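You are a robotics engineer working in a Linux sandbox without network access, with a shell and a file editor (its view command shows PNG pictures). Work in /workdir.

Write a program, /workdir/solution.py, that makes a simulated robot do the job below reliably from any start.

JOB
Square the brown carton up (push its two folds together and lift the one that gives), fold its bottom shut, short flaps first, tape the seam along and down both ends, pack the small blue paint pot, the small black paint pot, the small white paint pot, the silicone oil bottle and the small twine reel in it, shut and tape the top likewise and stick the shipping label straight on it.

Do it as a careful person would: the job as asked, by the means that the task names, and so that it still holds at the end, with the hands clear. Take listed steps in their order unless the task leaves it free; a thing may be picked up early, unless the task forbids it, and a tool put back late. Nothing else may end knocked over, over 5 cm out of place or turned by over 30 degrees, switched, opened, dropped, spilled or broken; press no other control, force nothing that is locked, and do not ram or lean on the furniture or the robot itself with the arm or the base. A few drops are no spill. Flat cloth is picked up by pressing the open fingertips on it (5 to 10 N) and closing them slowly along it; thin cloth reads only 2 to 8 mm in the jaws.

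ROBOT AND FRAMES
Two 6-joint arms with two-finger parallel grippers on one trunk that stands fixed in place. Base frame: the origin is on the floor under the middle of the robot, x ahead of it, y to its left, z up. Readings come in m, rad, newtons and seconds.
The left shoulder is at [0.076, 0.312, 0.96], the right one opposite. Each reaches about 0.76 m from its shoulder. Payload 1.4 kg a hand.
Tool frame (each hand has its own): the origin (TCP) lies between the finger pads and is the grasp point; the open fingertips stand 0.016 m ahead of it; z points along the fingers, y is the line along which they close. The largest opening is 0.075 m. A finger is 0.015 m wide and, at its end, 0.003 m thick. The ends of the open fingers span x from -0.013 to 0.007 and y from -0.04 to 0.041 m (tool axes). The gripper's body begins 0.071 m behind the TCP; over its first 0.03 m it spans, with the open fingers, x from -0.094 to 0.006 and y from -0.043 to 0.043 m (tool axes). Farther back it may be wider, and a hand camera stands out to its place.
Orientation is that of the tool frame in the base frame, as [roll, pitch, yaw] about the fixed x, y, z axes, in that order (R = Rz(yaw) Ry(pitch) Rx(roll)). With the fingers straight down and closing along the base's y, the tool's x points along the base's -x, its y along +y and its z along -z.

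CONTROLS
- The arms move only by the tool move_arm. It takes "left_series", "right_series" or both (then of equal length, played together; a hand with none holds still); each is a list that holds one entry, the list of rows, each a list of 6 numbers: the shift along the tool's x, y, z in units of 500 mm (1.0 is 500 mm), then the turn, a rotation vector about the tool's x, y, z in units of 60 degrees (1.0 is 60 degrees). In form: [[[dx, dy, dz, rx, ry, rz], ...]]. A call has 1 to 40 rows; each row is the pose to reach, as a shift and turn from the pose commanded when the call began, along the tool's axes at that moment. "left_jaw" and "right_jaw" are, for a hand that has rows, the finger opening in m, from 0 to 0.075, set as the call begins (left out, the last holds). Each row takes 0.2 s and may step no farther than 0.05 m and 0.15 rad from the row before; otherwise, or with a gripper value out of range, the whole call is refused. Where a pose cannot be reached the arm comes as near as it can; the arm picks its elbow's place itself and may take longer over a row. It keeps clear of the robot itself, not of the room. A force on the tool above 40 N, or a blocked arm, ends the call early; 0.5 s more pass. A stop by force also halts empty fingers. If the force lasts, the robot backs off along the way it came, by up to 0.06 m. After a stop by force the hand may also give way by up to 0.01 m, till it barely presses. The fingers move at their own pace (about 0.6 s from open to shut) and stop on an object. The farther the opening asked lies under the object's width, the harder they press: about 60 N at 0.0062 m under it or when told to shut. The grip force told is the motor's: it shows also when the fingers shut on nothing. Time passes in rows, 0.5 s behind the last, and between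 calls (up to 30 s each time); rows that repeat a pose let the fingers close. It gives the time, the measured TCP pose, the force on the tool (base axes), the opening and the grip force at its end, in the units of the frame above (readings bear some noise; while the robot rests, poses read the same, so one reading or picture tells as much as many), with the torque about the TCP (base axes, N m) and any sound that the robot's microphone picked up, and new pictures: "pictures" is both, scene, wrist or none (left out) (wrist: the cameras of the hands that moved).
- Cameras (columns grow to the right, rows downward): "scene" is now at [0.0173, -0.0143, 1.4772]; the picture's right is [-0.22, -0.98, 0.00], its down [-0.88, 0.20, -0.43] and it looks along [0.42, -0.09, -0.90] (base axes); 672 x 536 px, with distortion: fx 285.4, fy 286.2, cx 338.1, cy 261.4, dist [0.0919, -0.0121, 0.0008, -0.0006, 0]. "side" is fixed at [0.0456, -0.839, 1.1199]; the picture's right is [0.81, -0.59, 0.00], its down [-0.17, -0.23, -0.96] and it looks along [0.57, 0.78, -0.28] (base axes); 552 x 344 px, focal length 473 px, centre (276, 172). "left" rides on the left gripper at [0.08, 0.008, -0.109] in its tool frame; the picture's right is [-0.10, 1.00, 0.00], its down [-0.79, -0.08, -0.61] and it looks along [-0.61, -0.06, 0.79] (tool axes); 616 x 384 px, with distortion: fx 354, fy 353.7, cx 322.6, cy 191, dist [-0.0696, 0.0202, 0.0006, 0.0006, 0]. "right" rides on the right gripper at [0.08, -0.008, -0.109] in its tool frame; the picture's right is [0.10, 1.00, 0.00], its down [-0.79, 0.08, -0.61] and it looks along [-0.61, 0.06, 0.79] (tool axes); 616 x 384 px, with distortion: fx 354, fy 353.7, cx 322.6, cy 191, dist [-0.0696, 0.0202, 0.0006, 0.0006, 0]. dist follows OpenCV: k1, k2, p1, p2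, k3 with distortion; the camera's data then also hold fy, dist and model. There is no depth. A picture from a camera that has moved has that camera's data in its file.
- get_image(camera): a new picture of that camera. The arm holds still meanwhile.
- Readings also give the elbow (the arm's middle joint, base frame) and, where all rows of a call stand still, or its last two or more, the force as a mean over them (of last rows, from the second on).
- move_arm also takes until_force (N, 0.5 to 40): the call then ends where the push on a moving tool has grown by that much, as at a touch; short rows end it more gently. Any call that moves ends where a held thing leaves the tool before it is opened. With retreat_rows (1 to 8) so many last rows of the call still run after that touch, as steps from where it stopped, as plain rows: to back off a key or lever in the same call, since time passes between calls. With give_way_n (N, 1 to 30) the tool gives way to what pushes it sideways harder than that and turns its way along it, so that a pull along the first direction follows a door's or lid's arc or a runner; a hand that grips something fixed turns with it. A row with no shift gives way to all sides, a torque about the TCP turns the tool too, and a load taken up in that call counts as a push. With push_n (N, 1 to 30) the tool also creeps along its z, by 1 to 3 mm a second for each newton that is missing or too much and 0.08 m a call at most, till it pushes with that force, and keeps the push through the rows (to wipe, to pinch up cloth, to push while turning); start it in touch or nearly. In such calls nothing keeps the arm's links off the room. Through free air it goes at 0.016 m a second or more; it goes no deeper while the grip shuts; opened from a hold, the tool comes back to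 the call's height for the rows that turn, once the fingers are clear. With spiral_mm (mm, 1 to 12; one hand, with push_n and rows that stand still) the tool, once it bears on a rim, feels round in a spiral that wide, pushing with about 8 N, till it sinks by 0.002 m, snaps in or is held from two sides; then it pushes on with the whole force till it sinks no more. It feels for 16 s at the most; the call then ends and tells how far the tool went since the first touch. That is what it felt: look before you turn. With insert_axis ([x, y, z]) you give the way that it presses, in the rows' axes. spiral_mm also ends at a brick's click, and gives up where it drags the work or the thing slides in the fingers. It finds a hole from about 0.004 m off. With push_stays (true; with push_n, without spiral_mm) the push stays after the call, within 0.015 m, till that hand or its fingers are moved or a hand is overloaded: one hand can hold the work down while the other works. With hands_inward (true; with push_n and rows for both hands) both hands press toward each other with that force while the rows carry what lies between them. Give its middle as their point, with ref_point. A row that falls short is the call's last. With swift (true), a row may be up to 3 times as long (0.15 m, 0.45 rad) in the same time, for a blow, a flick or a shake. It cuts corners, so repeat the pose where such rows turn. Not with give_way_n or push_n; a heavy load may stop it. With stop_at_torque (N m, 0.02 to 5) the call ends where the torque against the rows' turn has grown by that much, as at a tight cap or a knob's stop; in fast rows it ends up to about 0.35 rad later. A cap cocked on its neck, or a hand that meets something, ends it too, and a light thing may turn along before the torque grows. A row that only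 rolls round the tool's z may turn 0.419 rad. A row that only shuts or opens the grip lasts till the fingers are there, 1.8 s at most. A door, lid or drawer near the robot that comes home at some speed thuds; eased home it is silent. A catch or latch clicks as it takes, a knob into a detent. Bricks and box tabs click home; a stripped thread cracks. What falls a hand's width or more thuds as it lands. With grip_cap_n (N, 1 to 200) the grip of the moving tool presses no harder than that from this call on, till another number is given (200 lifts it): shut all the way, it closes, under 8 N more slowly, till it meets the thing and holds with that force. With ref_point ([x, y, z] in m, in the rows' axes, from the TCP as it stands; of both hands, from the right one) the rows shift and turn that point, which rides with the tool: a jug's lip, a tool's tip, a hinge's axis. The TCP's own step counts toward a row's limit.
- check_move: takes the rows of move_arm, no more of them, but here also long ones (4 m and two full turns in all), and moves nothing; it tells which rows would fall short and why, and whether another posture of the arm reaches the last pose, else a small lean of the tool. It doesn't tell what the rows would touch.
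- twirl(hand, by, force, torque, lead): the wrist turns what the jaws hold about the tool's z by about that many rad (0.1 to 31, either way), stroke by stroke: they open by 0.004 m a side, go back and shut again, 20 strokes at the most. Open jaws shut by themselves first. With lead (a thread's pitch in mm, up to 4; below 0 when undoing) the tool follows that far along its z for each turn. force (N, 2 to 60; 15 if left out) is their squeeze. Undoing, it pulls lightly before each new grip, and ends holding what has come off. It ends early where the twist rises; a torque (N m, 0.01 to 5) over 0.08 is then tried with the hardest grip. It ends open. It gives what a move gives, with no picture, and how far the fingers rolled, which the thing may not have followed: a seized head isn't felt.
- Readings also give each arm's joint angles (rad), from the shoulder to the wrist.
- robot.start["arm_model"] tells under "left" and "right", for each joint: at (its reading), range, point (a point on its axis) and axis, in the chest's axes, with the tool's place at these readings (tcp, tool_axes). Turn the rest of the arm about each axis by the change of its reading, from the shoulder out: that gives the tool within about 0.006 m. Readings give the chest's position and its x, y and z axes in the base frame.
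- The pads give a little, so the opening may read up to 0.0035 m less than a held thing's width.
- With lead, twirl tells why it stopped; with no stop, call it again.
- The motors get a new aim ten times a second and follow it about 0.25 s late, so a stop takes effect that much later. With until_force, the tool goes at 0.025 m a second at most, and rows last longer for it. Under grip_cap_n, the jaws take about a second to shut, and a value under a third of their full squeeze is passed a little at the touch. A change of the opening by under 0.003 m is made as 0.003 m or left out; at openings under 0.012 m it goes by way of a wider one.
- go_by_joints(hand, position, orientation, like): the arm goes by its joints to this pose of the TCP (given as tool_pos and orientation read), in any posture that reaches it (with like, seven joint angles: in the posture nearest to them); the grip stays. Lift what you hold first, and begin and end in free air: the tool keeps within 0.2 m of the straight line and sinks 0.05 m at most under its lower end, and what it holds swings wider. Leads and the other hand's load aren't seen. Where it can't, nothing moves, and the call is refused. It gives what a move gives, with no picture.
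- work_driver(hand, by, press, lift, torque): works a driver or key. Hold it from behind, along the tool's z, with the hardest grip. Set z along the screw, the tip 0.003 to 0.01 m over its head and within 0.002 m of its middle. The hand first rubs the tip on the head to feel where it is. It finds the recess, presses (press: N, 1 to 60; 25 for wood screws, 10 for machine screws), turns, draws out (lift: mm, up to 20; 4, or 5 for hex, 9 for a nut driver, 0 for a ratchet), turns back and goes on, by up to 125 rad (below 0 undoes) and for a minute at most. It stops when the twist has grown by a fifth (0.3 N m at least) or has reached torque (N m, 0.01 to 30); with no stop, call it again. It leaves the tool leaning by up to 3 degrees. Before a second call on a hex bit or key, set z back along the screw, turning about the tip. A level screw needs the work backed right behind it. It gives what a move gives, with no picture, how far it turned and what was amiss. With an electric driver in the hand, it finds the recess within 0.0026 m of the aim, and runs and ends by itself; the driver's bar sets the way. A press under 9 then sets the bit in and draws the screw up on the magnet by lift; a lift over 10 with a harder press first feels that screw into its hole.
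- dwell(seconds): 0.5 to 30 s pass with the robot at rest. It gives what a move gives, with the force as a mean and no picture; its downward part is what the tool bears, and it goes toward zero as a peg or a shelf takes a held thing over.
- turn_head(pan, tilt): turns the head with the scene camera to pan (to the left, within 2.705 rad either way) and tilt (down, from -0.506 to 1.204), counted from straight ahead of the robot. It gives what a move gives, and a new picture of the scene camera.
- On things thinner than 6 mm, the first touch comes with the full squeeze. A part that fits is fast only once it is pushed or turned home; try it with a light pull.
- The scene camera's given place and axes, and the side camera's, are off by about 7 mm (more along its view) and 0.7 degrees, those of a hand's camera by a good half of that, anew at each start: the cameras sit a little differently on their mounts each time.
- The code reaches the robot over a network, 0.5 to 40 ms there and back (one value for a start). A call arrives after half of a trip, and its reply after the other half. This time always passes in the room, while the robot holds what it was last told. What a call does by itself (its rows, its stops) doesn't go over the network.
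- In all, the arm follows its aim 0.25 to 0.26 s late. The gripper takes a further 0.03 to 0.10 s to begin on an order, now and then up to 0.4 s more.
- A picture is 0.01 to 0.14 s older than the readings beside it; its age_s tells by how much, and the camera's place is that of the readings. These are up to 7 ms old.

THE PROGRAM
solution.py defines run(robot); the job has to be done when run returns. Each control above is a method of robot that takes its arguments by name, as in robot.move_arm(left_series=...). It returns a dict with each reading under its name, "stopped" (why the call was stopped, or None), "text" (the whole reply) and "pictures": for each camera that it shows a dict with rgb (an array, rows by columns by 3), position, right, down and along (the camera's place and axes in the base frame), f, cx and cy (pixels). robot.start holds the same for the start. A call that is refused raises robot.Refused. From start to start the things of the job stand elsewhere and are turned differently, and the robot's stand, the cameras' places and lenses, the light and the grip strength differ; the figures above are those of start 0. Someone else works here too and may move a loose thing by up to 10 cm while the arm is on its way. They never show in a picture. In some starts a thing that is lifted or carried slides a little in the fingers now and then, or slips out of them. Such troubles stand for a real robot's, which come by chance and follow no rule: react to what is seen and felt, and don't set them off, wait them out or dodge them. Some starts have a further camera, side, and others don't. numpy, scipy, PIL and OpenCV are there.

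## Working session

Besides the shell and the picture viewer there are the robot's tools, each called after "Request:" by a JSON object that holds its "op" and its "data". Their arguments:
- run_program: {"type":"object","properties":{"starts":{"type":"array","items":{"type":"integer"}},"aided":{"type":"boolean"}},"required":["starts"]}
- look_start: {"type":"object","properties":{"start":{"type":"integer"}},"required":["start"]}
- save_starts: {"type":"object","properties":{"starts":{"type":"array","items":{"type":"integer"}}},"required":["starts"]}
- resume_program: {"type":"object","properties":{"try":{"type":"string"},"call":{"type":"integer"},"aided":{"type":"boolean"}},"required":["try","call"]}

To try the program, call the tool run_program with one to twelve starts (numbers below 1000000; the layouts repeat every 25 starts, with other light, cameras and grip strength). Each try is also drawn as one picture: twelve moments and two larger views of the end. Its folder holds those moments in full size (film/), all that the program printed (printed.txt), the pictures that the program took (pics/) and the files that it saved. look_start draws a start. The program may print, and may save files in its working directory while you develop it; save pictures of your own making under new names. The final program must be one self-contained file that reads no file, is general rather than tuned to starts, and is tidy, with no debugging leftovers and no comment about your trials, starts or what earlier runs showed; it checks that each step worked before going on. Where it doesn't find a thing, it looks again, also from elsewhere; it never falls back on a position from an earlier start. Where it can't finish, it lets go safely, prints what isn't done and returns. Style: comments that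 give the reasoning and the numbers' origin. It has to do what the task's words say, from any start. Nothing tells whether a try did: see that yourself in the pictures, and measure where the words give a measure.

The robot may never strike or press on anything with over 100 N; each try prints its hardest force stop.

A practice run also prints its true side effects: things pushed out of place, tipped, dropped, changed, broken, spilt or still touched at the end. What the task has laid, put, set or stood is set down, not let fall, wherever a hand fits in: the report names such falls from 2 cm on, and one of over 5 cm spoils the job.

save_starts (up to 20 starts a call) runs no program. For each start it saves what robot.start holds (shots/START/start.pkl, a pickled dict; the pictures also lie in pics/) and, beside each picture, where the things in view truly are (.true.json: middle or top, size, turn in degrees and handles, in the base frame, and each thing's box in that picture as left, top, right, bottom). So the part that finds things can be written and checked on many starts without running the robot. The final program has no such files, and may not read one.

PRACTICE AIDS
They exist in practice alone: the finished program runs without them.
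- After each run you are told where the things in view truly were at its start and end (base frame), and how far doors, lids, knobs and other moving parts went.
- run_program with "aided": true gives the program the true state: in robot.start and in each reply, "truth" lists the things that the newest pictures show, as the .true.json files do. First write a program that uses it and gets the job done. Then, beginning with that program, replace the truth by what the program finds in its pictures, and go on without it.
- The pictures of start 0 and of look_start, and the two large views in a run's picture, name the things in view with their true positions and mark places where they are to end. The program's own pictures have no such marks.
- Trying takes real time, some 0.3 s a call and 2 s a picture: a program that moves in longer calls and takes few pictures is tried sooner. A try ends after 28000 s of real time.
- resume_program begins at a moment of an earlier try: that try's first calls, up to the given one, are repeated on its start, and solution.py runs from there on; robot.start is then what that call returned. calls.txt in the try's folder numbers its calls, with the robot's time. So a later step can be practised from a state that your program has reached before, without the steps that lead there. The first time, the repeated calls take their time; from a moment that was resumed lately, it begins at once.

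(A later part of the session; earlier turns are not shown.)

Request:
{"op": "run_program", "data": {"starts": [150,152,155,157,158,160,163,164,166,169], "aided": true}}

```text
start 150: the program ran to its end; ended at 725 s after 287 calls; force stops 0; side effects: pk blue on the floor; picture: runs/149_start150/film.png
truly, at the start (base frame, m): brown carton middle [0.503, -0.131, 0.742], turned -96.0 degrees; small blue paint pot middle [0.487, 0.254, 0.776], turned -89.0 degrees; brown carton inside top [0.459, -0.126, 0.821], turned -96.0 degrees; small black paint pot middle [0.499, 0.177, 0.776], turned -81.0 degrees; small white paint pot middle [0.512, 0.1, 0.776], turned -73.0 degrees; silicone oil bottle middle [0.413, 0.209, 0.783], turned -81.0 degrees; small twine reel middle [0.427, 0.12, 0.772], turned 99.0 degrees; shipping label middle [0.621, 0.033, 0.815], turned -87.0 degrees; brown carton left bottom flap middle [0.42, -0.094, 0.748], turned to 0.0 degrees (shut 90.0, open 0.0); brown carton front bottom flap middle [0.414, -0.121, 0.742], turned to 0.0 degrees (shut 90.0, open 0.0); brown carton back bottom flap middle [0.397, -0.275, 0.751], turned to 0.0 degrees (shut 90.0, open 0.0); brown carton left wall middle [0.506, -0.103, 0.748], turned to 2.0 degrees (shut 90.0, open 0.0); brown carton right bottom flap middle [0.398, -0.303, 0.744], turned to -0.0 degrees (shut 90.0, open 0.0); brown carton back wall middle [0.487, -0.285, 0.751], turned to 178.0 degrees (shut 90.0, open 0.0); brown carton right wall middle [0.484, -0.313, 0.744], turned to 2.0 degrees (shut 90.0, open 0.0); brown carton left top flap middle [0.592, -0.112, 0.748], turned to 0.0 degrees (shut 90.0, open 0.0)
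truly, at the end (base frame, m): brown carton middle [0.513, -0.142, 0.742], turned -97.0 degrees; small blue paint pot middle [0.294, 0.699, 0.022], turned 117.0 degrees; brown carton inside top [0.469, -0.136, 0.821], turned -97.0 degrees; small black paint pot middle [0.5, 0.176, 0.776], turned -81.0 degrees; small white paint pot middle [0.512, 0.099, 0.776], turned -73.0 degrees; silicone oil bottle middle [0.458, 0.037, 0.777], turned 18.0 degrees; small twine reel middle [0.428, 0.119, 0.772], turned 99.0 degrees; shipping label middle [0.621, 0.033, 0.815], turned -87.0 degrees
truly, parts that move: brown carton left bottom flap turns from 90 (shut) to 0 (open) degrees: 0 at the start, 0 to 0.4 on the way, 0.4 at the end; brown carton front bottom flap turns from 90 (shut) to 0 (open) degrees: 0 at the start, 0 to 0 on the way, -0 at the end; brown carton back bottom flap turns from 90 (shut) to 0 (open) degrees: 0 at the start, 0 to 0 on the way, 0 at the end; brown carton left wall turns from 90 (shut) to 0 (open) degrees: 2 at the start, 2 to 2 on the way, 2 at the end; brown carton right bottom flap turns from 90 (shut) to 0 (open) degrees: -0 at the start, -0 to -0 on the way, -0 at the end; brown carton back wall turns from 90 (shut) to 0 (open) degrees: 178 at the start, 178 to 178 on the way, 178 at the end; brown carton right wall turns from 90 (shut) to 0 (open) degrees: 2 at the start, 2 to 2 on the way, 2 at the end; brown carton left top flap turns from 90 (shut) to 0 (open) degrees: 0 at the start, 0 to 0 on the way, 0 at the end

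start 152: the program ran to its end; ended at 2028 s after 547 calls; force stops 7, the hardest at 40 N; side effects: none; picture: runs/149_start152/film.png
truly, at the start (base frame, m): brown carton middle [0.496, -0.286, 0.742], turned -90.0 degrees; small blue paint pot middle [0.5, 0.083, 0.776], turned -101.0 degrees; brown carton inside top [0.452, -0.286, 0.821], turned -90.0 degrees; small black paint pot middle [0.496, 0.005, 0.776], turned -93.0 degrees; small white paint pot middle [0.492, -0.073, 0.776], turned -85.0 degrees; silicone oil bottle middle [0.418, 0.054, 0.783], turned -93.0 degrees; small twine reel middle [0.414, -0.036, 0.772], turned 87.0 degrees; shipping label middle [0.636, -0.068, 0.815], turned -88.0 degrees; brown carton left bottom flap middle [0.41, -0.258, 0.748], turned to 0.0 degrees (shut 90.0, open 0.0); brown carton front bottom flap middle [0.406, -0.286, 0.742], turned to 0.0 degrees (shut 90.0, open 0.0); brown carton left wall middle [0.496, -0.259, 0.748], turned to 2.0 degrees (shut 90.0, open 0.0); brown carton back bottom flap middle [0.405, -0.441, 0.751], turned to 0.0 degrees (shut 90.0, open 0.0); brown carton right bottom flap middle [0.409, -0.468, 0.744], turned to -0.0 degrees (shut 90.0, open 0.0); brown carton back wall middle [0.495, -0.441, 0.751], turned to 178.0 degrees (shut 90.0, open 0.0); brown carton left top flap middle [0.582, -0.259, 0.748], turned to 0.0 degrees (shut 90.0, open 0.0); brown carton right wall middle [0.495, -0.469, 0.744], turned to 2.0 degrees (shut 90.0, open 0.0)
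truly, at the end (base frame, m): brown carton middle [0.496, -0.286, 0.742], turned -90.0 degrees; small blue paint pot middle [0.5, 0.083, 0.776], turned -101.0 degrees; brown carton inside top [0.452, -0.286, 0.821], turned -90.0 degrees; small black paint pot middle [0.496, 0.005, 0.776], turned -93.0 degrees; small white paint pot middle [0.492, -0.073, 0.776], turned -85.0 degrees; silicone oil bottle middle [0.418, 0.054, 0.783], turned -93.0 degrees; small twine reel middle [0.414, -0.036, 0.772], turned 87.0 degrees; shipping label middle [0.636, -0.068, 0.815], turned -88.0 degrees
truly, parts that move: brown carton left bottom flap turns from 90 (shut) to 0 (open) degrees: 0 at the start, 0 to 0 on the way, 0 at the end; brown carton front bottom flap turns from 90 (shut) to 0 (open) degrees: 0 at the start, 0 to 0 on the way, 0 at the end; brown carton left wall turns from 90 (shut) to 0 (open) degrees: 2 at the start, 2 to 2 on the way, 2 at the end; brown carton back bottom flap turns from 90 (shut) to 0 (open) degrees: 0 at the start, 0 to 0 on the way, 0 at the end; brown carton right bottom flap turns from 90 (shut) to 0 (open) degrees: -0 at the start, -0 to -0 on the way, -0 at the end; brown carton back wall turns from 90 (shut) to 0 (open) degrees: 178 at the start, 178 to 178 on the way, 178 at the end; brown carton left top flap turns from 90 (shut) to 0 (open) degrees: 0 at the start, 0 to 0 on the way, 0 at the end; brown carton right wall turns from 90 (shut) to 0 (open) degrees: 2 at the start, 2 to 2 on the way, 2 at the end

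start 155: the program ran to its end; ended at 731 s after 283 calls; force stops 0; side effects: none; picture: runs/149_start155/film.png
truly, at the start (base frame, m): brown carton middle [0.443, -0.266, 0.742], turned -87.0 degrees; small blue paint pot middle [0.355, 0.064, 0.776], turned 73.0 degrees; brown carton inside top [0.399, -0.268, 0.821], turned -87.0 degrees; small black paint pot middle [0.368, 0.141, 0.776], turned 81.0 degrees; small white paint pot middle [0.38, 0.218, 0.776], turned 89.0 degrees; silicone oil bottle middle [0.44, 0.084, 0.783], turned 81.0 degrees; small twine reel middle [0.454, 0.173, 0.772], turned -99.0 degrees; shipping label middle [0.616, 0.057, 0.815], turned -97.0 degrees; brown carton left bottom flap middle [0.355, -0.243, 0.748], turned to 0.0 degrees (shut 90.0, open 0.0); brown carton front bottom flap middle [0.353, -0.271, 0.742], turned to 0.0 degrees (shut 90.0, open 0.0); brown carton left wall middle [0.442, -0.238, 0.748], turned to 2.0 degrees (shut 90.0, open 0.0); brown carton left top flap middle [0.528, -0.233, 0.748], turned to 0.0 degrees (shut 90.0, open 0.0); brown carton back bottom flap middle [0.362, -0.426, 0.751], turned to 0.0 degrees (shut 90.0, open 0.0); brown carton back wall middle [0.452, -0.42, 0.751], turned to 178.0 degrees (shut 90.0, open 0.0); brown carton right bottom flap middle [0.368, -0.453, 0.744], turned to -0.0 degrees (shut 90.0, open 0.0); order board middle [0.409, 0.134, 0.743], turned 81.0 degrees
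truly, at the end (base frame, m): small blue paint pot middle [0.355, 0.064, 0.776], turned 73.0 degrees; brown carton inside top [0.398, -0.268, 0.821], turned -86.0 degrees; small black paint pot middle [0.368, 0.141, 0.776], turned 81.0 degrees; small white paint pot middle [0.422, 0.254, 0.774], turned 93.0 degrees; silicone oil bottle middle [0.44, 0.084, 0.783], turned 81.0 degrees; small twine reel middle [0.454, 0.173, 0.772], turned -99.0 degrees; shipping label middle [0.616, 0.057, 0.815], turned -97.0 degrees; red tape gun middle [0.322, -0.73, 0.769], turned 1.0 degrees
truly, parts that move: brown carton left bottom flap turns from 90 (shut) to 0 (open) degrees: 0 at the start, 0 to 0 on the way, 0 at the end; brown carton front bottom flap turns from 90 (shut) to 0 (open) degrees: 0 at the start, 0 to 0 on the way, -0 at the end; brown carton left wall turns from 90 (shut) to 0 (open) degrees: 2 at the start, 2 to 2 on the way, 2 at the end; brown carton left top flap turns from 90 (shut) to 0 (open) degrees: 0 at the start, 0 to 0 on the way, 0 at the end; brown carton back bottom flap turns from 90 (shut) to 0 (open) degrees: 0 at the start, 0 to 0 on the way, 0 at the end; brown carton back wall turns from 90 (shut) to 0 (open) degrees: 178 at the start, 178 to 178 on the way, 178 at the end; brown carton right bottom flap turns from 90 (shut) to 0 (open) degrees: -0 at the start, -0 to 0.1 on the way, 0.1 at the end; brown carton front top flap turns from 90 (shut) to 0 (open) degrees: 0 at the start, 0 to 0 on the way, -0 at the end

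start 157: the program ran to its end; ended at 491 s after 224 calls; force stops 0; side effects: none; picture: runs/149_start157/film.png
truly, at the start (base frame, m): brown carton middle [0.468, -0.215, 0.742], turned -77.0 degrees; small blue paint pot middle [0.349, 0.062, 0.776], turned 68.0 degrees; brown carton inside top [0.425, -0.226, 0.821], turned -77.0 degrees; small black paint pot middle [0.367, 0.138, 0.776], turned 76.0 degrees; small white paint pot middle [0.386, 0.214, 0.776], turned 84.0 degrees; silicone oil bottle middle [0.434, 0.075, 0.783], turned 76.0 degrees; small twine reel middle [0.456, 0.163, 0.772], turned -104.0 degrees; shipping label middle [0.608, 0.004, 0.815], turned -94.0 degrees; order board middle [0.408, 0.128, 0.743], turned 76.0 degrees; brown carton left bottom flap middle [0.378, -0.208, 0.748], turned to 0.0 degrees (shut 90.0, open 0.0); brown carton front bottom flap middle [0.381, -0.236, 0.742], turned to 0.0 degrees (shut 90.0, open 0.0); brown carton left wall middle [0.462, -0.189, 0.748], turned to 2.0 degrees (shut 90.0, open 0.0); brown carton back bottom flap middle [0.416, -0.387, 0.751], turned to 0.0 degrees (shut 90.0, open 0.0); brown carton left top flap middle [0.546, -0.169, 0.748], turned to 0.0 degrees (shut 90.0, open 0.0); brown carton right bottom flap middle [0.426, -0.413, 0.744], turned to -0.0 degrees (shut 90.0, open 0.0); brown carton front top flap middle [0.556, -0.195, 0.742], turned to 0.0 degrees (shut 90.0, open 0.0)
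truly, at the end (base frame, m): brown carton middle [0.468, -0.215, 0.742], turned -77.0 degrees; small blue paint pot middle [0.349, 0.062, 0.776], turned 68.0 degrees; brown carton inside top [0.425, -0.226, 0.821], turned -77.0 degrees; small black paint pot middle [0.367, 0.138, 0.776], turned 76.0 degrees; small white paint pot middle [0.386, 0.214, 0.776], turned 84.0 degrees; silicone oil bottle middle [0.441, -0.08, 0.777], turned 65.0 degrees; small twine reel middle [0.456, 0.163, 0.772], turned -104.0 degrees; shipping label middle [0.608, 0.004, 0.815], turned -94.0 degrees; red tape gun middle [0.351, -0.755, 0.769], turned -1.0 degrees
truly, parts that move: brown carton left bottom flap turns from 90 (shut) to 0 (open) degrees: 0 at the start, 0 to 0 on the way, 0 at the end; brown carton front bottom flap turns from 90 (shut) to 0 (open) degrees: 0 at the start, 0 to 0 on the way, 0 at the end; brown carton left wall turns from 90 (shut) to 0 (open) degrees: 2 at the start, 2 to 2 on the way, 2 at the end; brown carton back bottom flap turns from 90 (shut) to 0 (open) degrees: 0 at the start, 0 to 0 on the way, 0 at the end; brown carton left top flap turns from 90 (shut) to 0 (open) degrees: 0 at the start, 0 to 0 on the way, 0 at the end; brown carton right bottom flap turns from 90 (shut) to 0 (open) degrees: -0 at the start, -0 to -0 on the way, -0 at the end; brown carton front top flap turns from 90 (shut) to 0 (open) degrees: 0 at the start, 0 to 0 on the way, 0 at the end; brown carton back wall turns from 90 (shut) to 0 (open) degrees: 178 at the start, 178 to 178 on the way, 178 at the end

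start 158: the program ran to its end; ended at 1414 s after 174 calls; force stops 0; side effects: pk gun on the floor; picture: runs/149_start158/film.png
truly, at the start (base frame, m): brown carton middle [0.448, -0.087, 0.742], turned -90.0 degrees; small blue paint pot middle [0.452, 0.085, 0.776], turned 171.0 degrees; brown carton inside top [0.403, -0.087, 0.821], turned -90.0 degrees; small black paint pot middle [0.374, 0.086, 0.776], turned 179.0 degrees; small white paint pot middle [0.296, 0.087, 0.776], turned -173.0 degrees; silicone oil bottle middle [0.42, 0.166, 0.783], turned 179.0 degrees; small twine reel middle [0.33, 0.167, 0.772], turned -1.0 degrees; shipping label middle [0.569, 0.162, 0.815], turned -105.0 degrees; brown carton front bottom flap middle [0.357, -0.086, 0.742], turned to 0.0 degrees (shut 90.0, open 0.0); brown carton left bottom flap middle [0.361, -0.059, 0.748], turned to 0.0 degrees (shut 90.0, open 0.0); brown carton back bottom flap middle [0.357, -0.241, 0.751], turned to 0.0 degrees (shut 90.0, open 0.0); brown carton right bottom flap middle [0.361, -0.269, 0.744], turned to -0.0 degrees (shut 90.0, open 0.0); brown carton left wall middle [0.448, -0.059, 0.748], turned to 2.0 degrees (shut 90.0, open 0.0); brown carton back wall middle [0.447, -0.241, 0.751], turned to 178.0 degrees (shut 90.0, open 0.0); brown carton right wall middle [0.447, -0.269, 0.744], turned to 2.0 degrees (shut 90.0, open 0.0); brown carton left top flap middle [0.534, -0.059, 0.748], turned to 0.0 degrees (shut 90.0, open 0.0)
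truly, at the end (base frame, m): brown carton middle [0.448, -0.087, 0.742], turned -90.0 degrees; small blue paint pot middle [0.452, 0.085, 0.776], turned 171.0 degrees; brown carton inside top [0.403, -0.087, 0.821], turned -90.0 degrees; small black paint pot middle [0.374, 0.086, 0.776], turned 179.0 degrees; small white paint pot middle [0.296, 0.087, 0.776], turned -173.0 degrees; silicone oil bottle middle [0.42, 0.166, 0.783], turned 179.0 degrees; small twine reel middle [0.33, 0.167, 0.772], turned -1.0 degrees; shipping label middle [0.569, 0.162, 0.815], turned -105.0 degrees
truly, parts that move: brown carton front bottom flap turns from 90 (shut) to 0 (open) degrees: 0 at the start, 0 to 0 on the way, 0 at the end; brown carton left bottom flap turns from 90 (shut) to 0 (open) degrees: 0 at the start, 0 to 0 on the way, 0 at the end; brown carton back bottom flap turns from 90 (shut) to 0 (open) degrees: 0 at the start, 0 to 0 on the way, 0 at the end; brown carton right bottom flap turns from 90 (shut) to 0 (open) degrees: -0 at the start, -0 to -0 on the way, -0 at the end; brown carton left wall turns from 90 (shut) to 0 (open) degrees: 2 at the start, 2 to 2 on the way, 2 at the end; brown carton back wall turns from 90 (shut) to 0 (open) degrees: 178 at the start, 178 to 178 on the way, 178 at the end; brown carton right wall turns from 90 (shut) to 0 (open) degrees: 2 at the start, 2 to 2 on the way, 2 at the end; brown carton left top flap turns from 90 (shut) to 0 (open) degrees: 0 at the start, 0 to 0 on the way, 0 at the end

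start 160: the program ran to its end; ended at 1499 s after 192 calls; force stops 0; side effects: none; picture: runs/149_start160/film.png
truly, at the start (base frame, m): brown carton middle [0.441, -0.098, 0.742], turned -95.0 degrees; small blue paint pot middle [0.412, 0.273, 0.776], turned -98.0 degrees; brown carton inside top [0.397, -0.095, 0.821], turned -95.0 degrees; small black paint pot middle [0.412, 0.195, 0.776], turned -90.0 degrees; small white paint pot middle [0.412, 0.117, 0.776], turned -82.0 degrees; silicone oil bottle middle [0.332, 0.24, 0.783], turned -90.0 degrees; small twine reel middle [0.332, 0.15, 0.772], turned 90.0 degrees; shipping label middle [0.539, 0.19, 0.815], turned -90.0 degrees; order board middle [0.37, 0.195, 0.743], turned -90.0 degrees; brown carton left bottom flap middle [0.358, -0.064, 0.748], turned to 0.0 degrees (shut 90.0, open 0.0); brown carton front bottom flap middle [0.351, -0.091, 0.742], turned to 0.0 degrees (shut 90.0, open 0.0); brown carton left wall middle [0.444, -0.071, 0.748], turned to 2.0 degrees (shut 90.0, open 0.0); brown carton back bottom flap middle [0.339, -0.245, 0.751], turned to 0.0 degrees (shut 90.0, open 0.0); brown carton right bottom flap middle [0.34, -0.273, 0.744], turned to -0.0 degrees (shut 90.0, open 0.0); label feeder middle [0.565, 0.19, 0.777], turned -90.0 degrees; brown carton back wall middle [0.429, -0.253, 0.751], turned to 178.0 degrees (shut 90.0, open 0.0)
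truly, at the end (base frame, m): small blue paint pot middle [0.412, 0.273, 0.776], turned -98.0 degrees; brown carton inside top [0.397, -0.095, 0.821], turned -95.0 degrees; small black paint pot middle [0.412, 0.195, 0.776], turned -90.0 degrees; small white paint pot middle [0.412, 0.117, 0.776], turned -82.0 degrees; silicone oil bottle middle [0.332, 0.24, 0.783], turned -90.0 degrees; small twine reel middle [0.332, 0.15, 0.772], turned 90.0 degrees; shipping label middle [0.539, 0.19, 0.815], turned -90.0 degrees
truly, parts that move: brown carton left bottom flap turns from 90 (shut) to 0 (open) degrees: 0 at the start, 0 to 0 on the way, 0 at the end; brown carton front bottom flap turns from 90 (shut) to 0 (open) degrees: 0 at the start, 0 to 0 on the way, 0 at the end; brown carton left wall turns from 90 (shut) to 0 (open) degrees: 2 at the start, 2 to 2 on the way, 2 at the end; brown carton back bottom flap turns from 90 (shut) to 0 (open) degrees: 0 at the start, 0 to 0 on the way, 0 at the end; brown carton right bottom flap turns from 90 (shut) to 0 (open) degrees: -0 at the start, -0 to -0 on the way, -0 at the end; brown carton back wall turns from 90 (shut) to 0 (open) degrees: 178 at the start, 178 to 178 on the way, 178 at the end; brown carton left top flap turns from 90 (shut) to 0 (open) degrees: 0 at the start, 0 to 0 on the way, 0 at the end; brown carton right wall turns from 90 (shut) to 0 (open) degrees: 2 at the start, 2 to 2 on the way, 2 at the end

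start 163: the program ran to its end; ended at 789 s after 275 calls; force stops 0; side effects: ts shirt on the floor; ts shirt was pushed out of place; picture: runs/149_start163/film.png
truly, at the start (base frame, m): brown carton middle [0.408, -0.153, 0.742], turned -74.0 degrees; small blue paint pot middle [0.433, 0.242, 0.776], turned -91.0 degrees; brown carton inside top [0.365, -0.165, 0.821], turned -74.0 degrees; small black paint pot middle [0.443, 0.164, 0.776], turned -83.0 degrees; small white paint pot middle [0.453, 0.087, 0.776], turned -75.0 degrees; silicone oil bottle middle [0.358, 0.199, 0.783], turned -83.0 degrees; small twine reel middle [0.37, 0.11, 0.772], turned 97.0 degrees; shipping label middle [0.566, 0.128, 0.815], turned -100.0 degrees; brown carton left bottom flap middle [0.318, -0.15, 0.748], turned to 0.0 degrees (shut 90.0, open 0.0); brown carton front bottom flap middle [0.322, -0.177, 0.742], turned to 0.0 degrees (shut 90.0, open 0.0); brown carton left wall middle [0.401, -0.126, 0.748], turned to 2.0 degrees (shut 90.0, open 0.0); brown carton left top flap middle [0.484, -0.103, 0.748], turned to 0.0 degrees (shut 90.0, open 0.0); brown carton front top flap middle [0.495, -0.128, 0.742], turned to 0.0 degrees (shut 90.0, open 0.0); brown carton back bottom flap middle [0.364, -0.326, 0.751], turned to 0.0 degrees (shut 90.0, open 0.0); order board middle [0.402, 0.159, 0.743], turned -83.0 degrees; brown carton back wall middle [0.45, -0.302, 0.751], turned to 178.0 degrees (shut 90.0, open 0.0)
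truly, at the end (base frame, m): brown carton middle [0.408, -0.153, 0.742], turned -74.0 degrees; small blue paint pot middle [0.433, 0.242, 0.776], turned -91.0 degrees; brown carton inside top [0.365, -0.165, 0.821], turned -74.0 degrees; small black paint pot middle [0.443, 0.164, 0.776], turned -83.0 degrees; small white paint pot middle [0.453, 0.087, 0.776], turned -75.0 degrees; silicone oil bottle middle [0.358, 0.199, 0.783], turned -83.0 degrees; small twine reel middle [0.362, 0.059, 0.772], turned 69.0 degrees; shipping label middle [0.566, 0.128, 0.815], turned -100.0 degrees; red tape gun middle [0.297, -0.734, 0.769], turned -1.0 degrees
truly, parts that move: brown carton left bottom flap turns from 90 (shut) to 0 (open) degrees: 0 at the start, 0 to 0 on the way, 0 at the end; brown carton front bottom flap turns from 90 (shut) to 0 (open) degrees: 0 at the start, 0 to 0 on the way, 0 at the end; brown carton left wall turns from 90 (shut) to 0 (open) degrees: 2 at the start, 2 to 2 on the way, 2 at the end; brown carton left top flap turns from 90 (shut) to 0 (open) degrees: 0 at the start, 0 to 0 on the way, 0 at the end; brown carton front top flap turns from 90 (shut) to 0 (open) degrees: 0 at the start, 0 to 0 on the way, 0 at the end; brown carton back bottom flap turns from 90 (shut) to 0 (open) degrees: 0 at the start, 0 to 0 on the way, 0 at the end; brown carton back wall turns from 90 (shut) to 0 (open) degrees: 178 at the start, 178 to 178 on the way, 178 at the end; brown carton back top flap turns from 90 (shut) to 0 (open) degrees: 0 at the start, 0 to 0 on the way, 0 at the end

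start 164: the program ran to its end; ended at 420 s after 189 calls; force stops 0; side effects: none; picture: runs/149_start164/film.png
truly, at the start (base frame, m): brown carton middle [0.512, -0.195, 0.742], turned -65.0 degrees; small blue paint pot middle [0.477, 0.077, 0.776], turned 102.0 degrees; brown carton inside top [0.471, -0.213, 0.821], turned -65.0 degrees; small black paint pot middle [0.451, 0.15, 0.776], turned 110.0 degrees; small white paint pot middle [0.424, 0.224, 0.776], turned 118.0 degrees; silicone oil bottle middle [0.541, 0.135, 0.783], turned 110.0 degrees; small twine reel middle [0.511, 0.22, 0.772], turned -70.0 degrees; shipping label middle [0.673, 0.076, 0.815], turned -106.0 degrees; brown carton left bottom flap middle [0.422, -0.206, 0.748], turned to 0.0 degrees (shut 90.0, open 0.0); brown carton front bottom flap middle [0.43, -0.232, 0.742], turned to 0.0 degrees (shut 90.0, open 0.0); brown carton left wall middle [0.5, -0.169, 0.748], turned to 2.0 degrees (shut 90.0, open 0.0); brown carton left top flap middle [0.578, -0.133, 0.748], turned to 0.0 degrees (shut 90.0, open 0.0); brown carton back bottom flap middle [0.495, -0.373, 0.751], turned to 0.0 degrees (shut 90.0, open 0.0); brown carton front top flap middle [0.593, -0.157, 0.742], turned to 0.0 degrees (shut 90.0, open 0.0); brown carton right bottom flap middle [0.51, -0.396, 0.744], turned to -0.0 degrees (shut 90.0, open 0.0); brown carton back wall middle [0.576, -0.335, 0.751], turned to 178.0 degrees (shut 90.0, open 0.0)
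truly, at the end (base frame, m): brown carton middle [0.517, -0.186, 0.742], turned -70.0 degrees; small blue paint pot middle [0.427, 0.068, 0.773], turned 121.0 degrees; brown carton inside top [0.475, -0.201, 0.821], turned -70.0 degrees; small black paint pot middle [0.451, 0.15, 0.776], turned 110.0 degrees; small white paint pot middle [0.424, 0.224, 0.776], turned 118.0 degrees; silicone oil bottle middle [0.541, 0.135, 0.783], turned 110.0 degrees; small twine reel middle [0.511, 0.22, 0.772], turned -70.0 degrees; shipping label middle [0.673, 0.076, 0.815], turned -106.0 degrees; red tape gun middle [0.374, -0.721, 0.769], turned 5.0 degrees
truly, parts that move: brown carton left bottom flap turns from 90 (shut) to 0 (open) degrees: 0 at the start, 0 to 0 on the way, 0 at the end; brown carton front bottom flap turns from 90 (shut) to 0 (open) degrees: 0 at the start, 0 to 0 on the way, 0 at the end; brown carton left wall turns from 90 (shut) to 0 (open) degrees: 2 at the start, 2 to 2 on the way, 2 at the end; brown carton left top flap turns from 90 (shut) to 0 (open) degrees: 0 at the start, 0 to 0 on the way, 0 at the end; brown carton back bottom flap turns from 90 (shut) to 0 (open) degrees: 0 at the start, 0 to 0 on the way, 0 at the end; brown carton front top flap turns from 90 (shut) to 0 (open) degrees: 0 at the start, 0 to 0 on the way, 0 at the end; brown carton right bottom flap turns from 90 (shut) to 0 (open) degrees: -0 at the start, -0 to -0 on the way, -0 at the end; brown carton back wall turns from 90 (shut) to 0 (open) degrees: 178 at the start, 178 to 178 on the way, 178 at the end

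start 166: the program ran to its end; ended at 566 s after 240 calls; force stops 0; side effects: none; picture: runs/149_start166/film.png
truly, at the start (base frame, m): small blue paint pot middle [0.394, 0.25, 0.776], turned -89.0 degrees; brown carton inside top [0.417, -0.078, 0.821], turned -115.0 degrees; small black paint pot middle [0.406, 0.173, 0.776], turned -81.0 degrees; small white paint pot middle [0.419, 0.096, 0.776], turned -73.0 degrees; silicone oil bottle middle [0.32, 0.205, 0.783], turned -81.0 degrees; small twine reel middle [0.335, 0.116, 0.772], turned 99.0 degrees; shipping label middle [0.549, 0.112, 0.815], turned -85.0 degrees; brown carton back bottom flap middle [0.31, -0.199, 0.751], turned to 0.0 degrees (shut 90.0, open 0.0); order board middle [0.365, 0.167, 0.743], turned -81.0 degrees; brown carton front bottom flap middle [0.376, -0.059, 0.742], turned to 0.0 degrees (shut 90.0, open 0.0); brown carton right bottom flap middle [0.302, -0.226, 0.744], turned to -0.0 degrees (shut 90.0, open 0.0); brown carton left bottom flap middle [0.391, -0.035, 0.748], turned to 0.0 degrees (shut 90.0, open 0.0); brown carton back wall middle [0.392, -0.237, 0.751], turned to 178.0 degrees (shut 90.0, open 0.0); brown carton right wall middle [0.38, -0.262, 0.744], turned to 2.0 degrees (shut 90.0, open 0.0); brown carton left wall middle [0.469, -0.071, 0.748], turned to 2.0 degrees (shut 90.0, open 0.0); brown carton back top flap middle [0.474, -0.275, 0.751], turned to 0.0 degrees (shut 90.0, open 0.0)
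truly, at the end (base frame, m): brown carton middle [0.457, -0.096, 0.742], turned -115.0 degrees; small blue paint pot middle [0.374, 0.274, 0.776], turned -121.0 degrees; brown carton inside top [0.417, -0.078, 0.821], turned -115.0 degrees; small black paint pot middle [0.407, 0.173, 0.776], turned -81.0 degrees; small white paint pot middle [0.419, 0.096, 0.776], turned -73.0 degrees; silicone oil bottle middle [0.32, 0.205, 0.783], turned -81.0 degrees; small twine reel middle [0.335, 0.116, 0.772], turned 99.0 degrees; shipping label middle [0.549, 0.112, 0.815], turned -85.0 degrees; red tape gun middle [0.3, -0.732, 0.769], turned -1.0 degrees
truly, parts that move: brown carton back bottom flap turns from 90 (shut) to 0 (open) degrees: 0 at the start, 0 to 0 on the way, 0 at the end; brown carton front bottom flap turns from 90 (shut) to 0 (open) degrees: 0 at the start, 0 to 0 on the way, 0 at the end; brown carton right bottom flap turns from 90 (shut) to 0 (open) degrees: -0 at the start, -0 to -0 on the way, -0 at the end; brown carton left bottom flap turns from 90 (shut) to 0 (open) degrees: 0 at the start, 0 to 0 on the way, 0 at the end; brown carton back wall turns from 90 (shut) to 0 (open) degrees: 178 at the start, 178 to 178 on the way, 178 at the end; brown carton right wall turns from 90 (shut) to 0 (open) degrees: 2 at the start, 2 to 2 on the way, 2 at the end; brown carton left wall turns from 90 (shut) to 0 (open) degrees: 2 at the start, 2 to 2 on the way, 2 at the end; brown carton back top flap turns from 90 (shut) to 0 (open) degrees: 0 at the start, 0 to 0 on the way, 0 at the end

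start 169: the program ran to its end; ended at 757 s after 273 calls; force stops 0; side effects: none; picture: runs/149_start169/film.png
truly, at the start (base frame, m): small blue paint pot middle [0.306, -0.103, 0.776], turned 74.0 degrees; brown carton inside top [0.405, -0.283, 0.821], turned -85.0 degrees; small black paint pot middle [0.317, -0.025, 0.776], turned 82.0 degrees; small white paint pot middle [0.328, 0.052, 0.776], turned 90.0 degrees; silicone oil bottle middle [0.39, -0.081, 0.783], turned 82.0 degrees; small twine reel middle [0.403, 0.008, 0.772], turned -98.0 degrees; shipping label middle [0.551, -0.015, 0.815], turned -75.0 degrees; brown carton left bottom flap middle [0.361, -0.26, 0.748], turned to 0.0 degrees (shut 90.0, open 0.0); brown carton front bottom flap middle [0.36, -0.288, 0.742], turned to 0.0 degrees (shut 90.0, open 0.0); brown carton left wall middle [0.447, -0.252, 0.748], turned to 2.0 degrees (shut 90.0, open 0.0); brown carton back bottom flap middle [0.374, -0.442, 0.751], turned to 0.0 degrees (shut 90.0, open 0.0); brown carton right bottom flap middle [0.381, -0.469, 0.744], turned to -0.0 degrees (shut 90.0, open 0.0); brown carton left top flap middle [0.533, -0.243, 0.748], turned to 0.0 degrees (shut 90.0, open 0.0); brown carton back wall middle [0.464, -0.433, 0.751], turned to 178.0 degrees (shut 90.0, open 0.0); order board middle [0.359, -0.031, 0.743], turned 82.0 degrees; brown carton front top flap middle [0.539, -0.271, 0.742], turned to 0.0 degrees (shut 90.0, open 0.0)
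truly, at the end (base frame, m): brown carton middle [0.447, -0.279, 0.742], turned -82.0 degrees; small blue paint pot middle [0.306, -0.103, 0.776], turned 74.0 degrees; brown carton inside top [0.403, -0.285, 0.821], turned -82.0 degrees; small black paint pot middle [0.317, -0.025, 0.776], turned 82.0 degrees; small white paint pot middle [0.38, 0.075, 0.776], turned 95.0 degrees; silicone oil bottle middle [0.39, -0.081, 0.783], turned 82.0 degrees; small twine reel middle [0.403, 0.008, 0.772], turned -98.0 degrees; shipping label middle [0.551, -0.015, 0.815], turned -75.0 degrees; red tape gun middle [0.381, -0.687, 0.769], turned 16.0 degrees
truly, parts that move: brown carton left bottom flap turns from 90 (shut) to 0 (open) degrees: 0 at the start, 0 to 0 on the way, 0 at the end; brown carton front bottom flap turns from 90 (shut) to 0 (open) degrees: 0 at the start, 0 to 0 on the way, -0 at the end; brown carton left wall turns from 90 (shut) to 0 (open) degrees: 2 at the start, 2 to 2 on the way, 2 at the end; brown carton back bottom flap turns from 90 (shut) to 0 (open) degrees: 0 at the start, 0 to 0.4 on the way, 0.3 at the end; brown carton right bottom flap turns from 90 (shut) to 0 (open) degrees: -0 at the start, -0 to 0.1 on the way, 0 at the end; brown carton left top flap turns from 90 (shut) to 0 (open) degrees: 0 at the start, 0 to 0 on the way, 0 at the end; brown carton back wall turns from 90 (shut) to 0 (open) degrees: 178 at the start, 178 to 178 on the way, 178 at the end; brown carton front top flap turns from 90 (shut) to 0 (open) degrees: 0 at the start, 0 to 0 on the way, -0 at the end
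```

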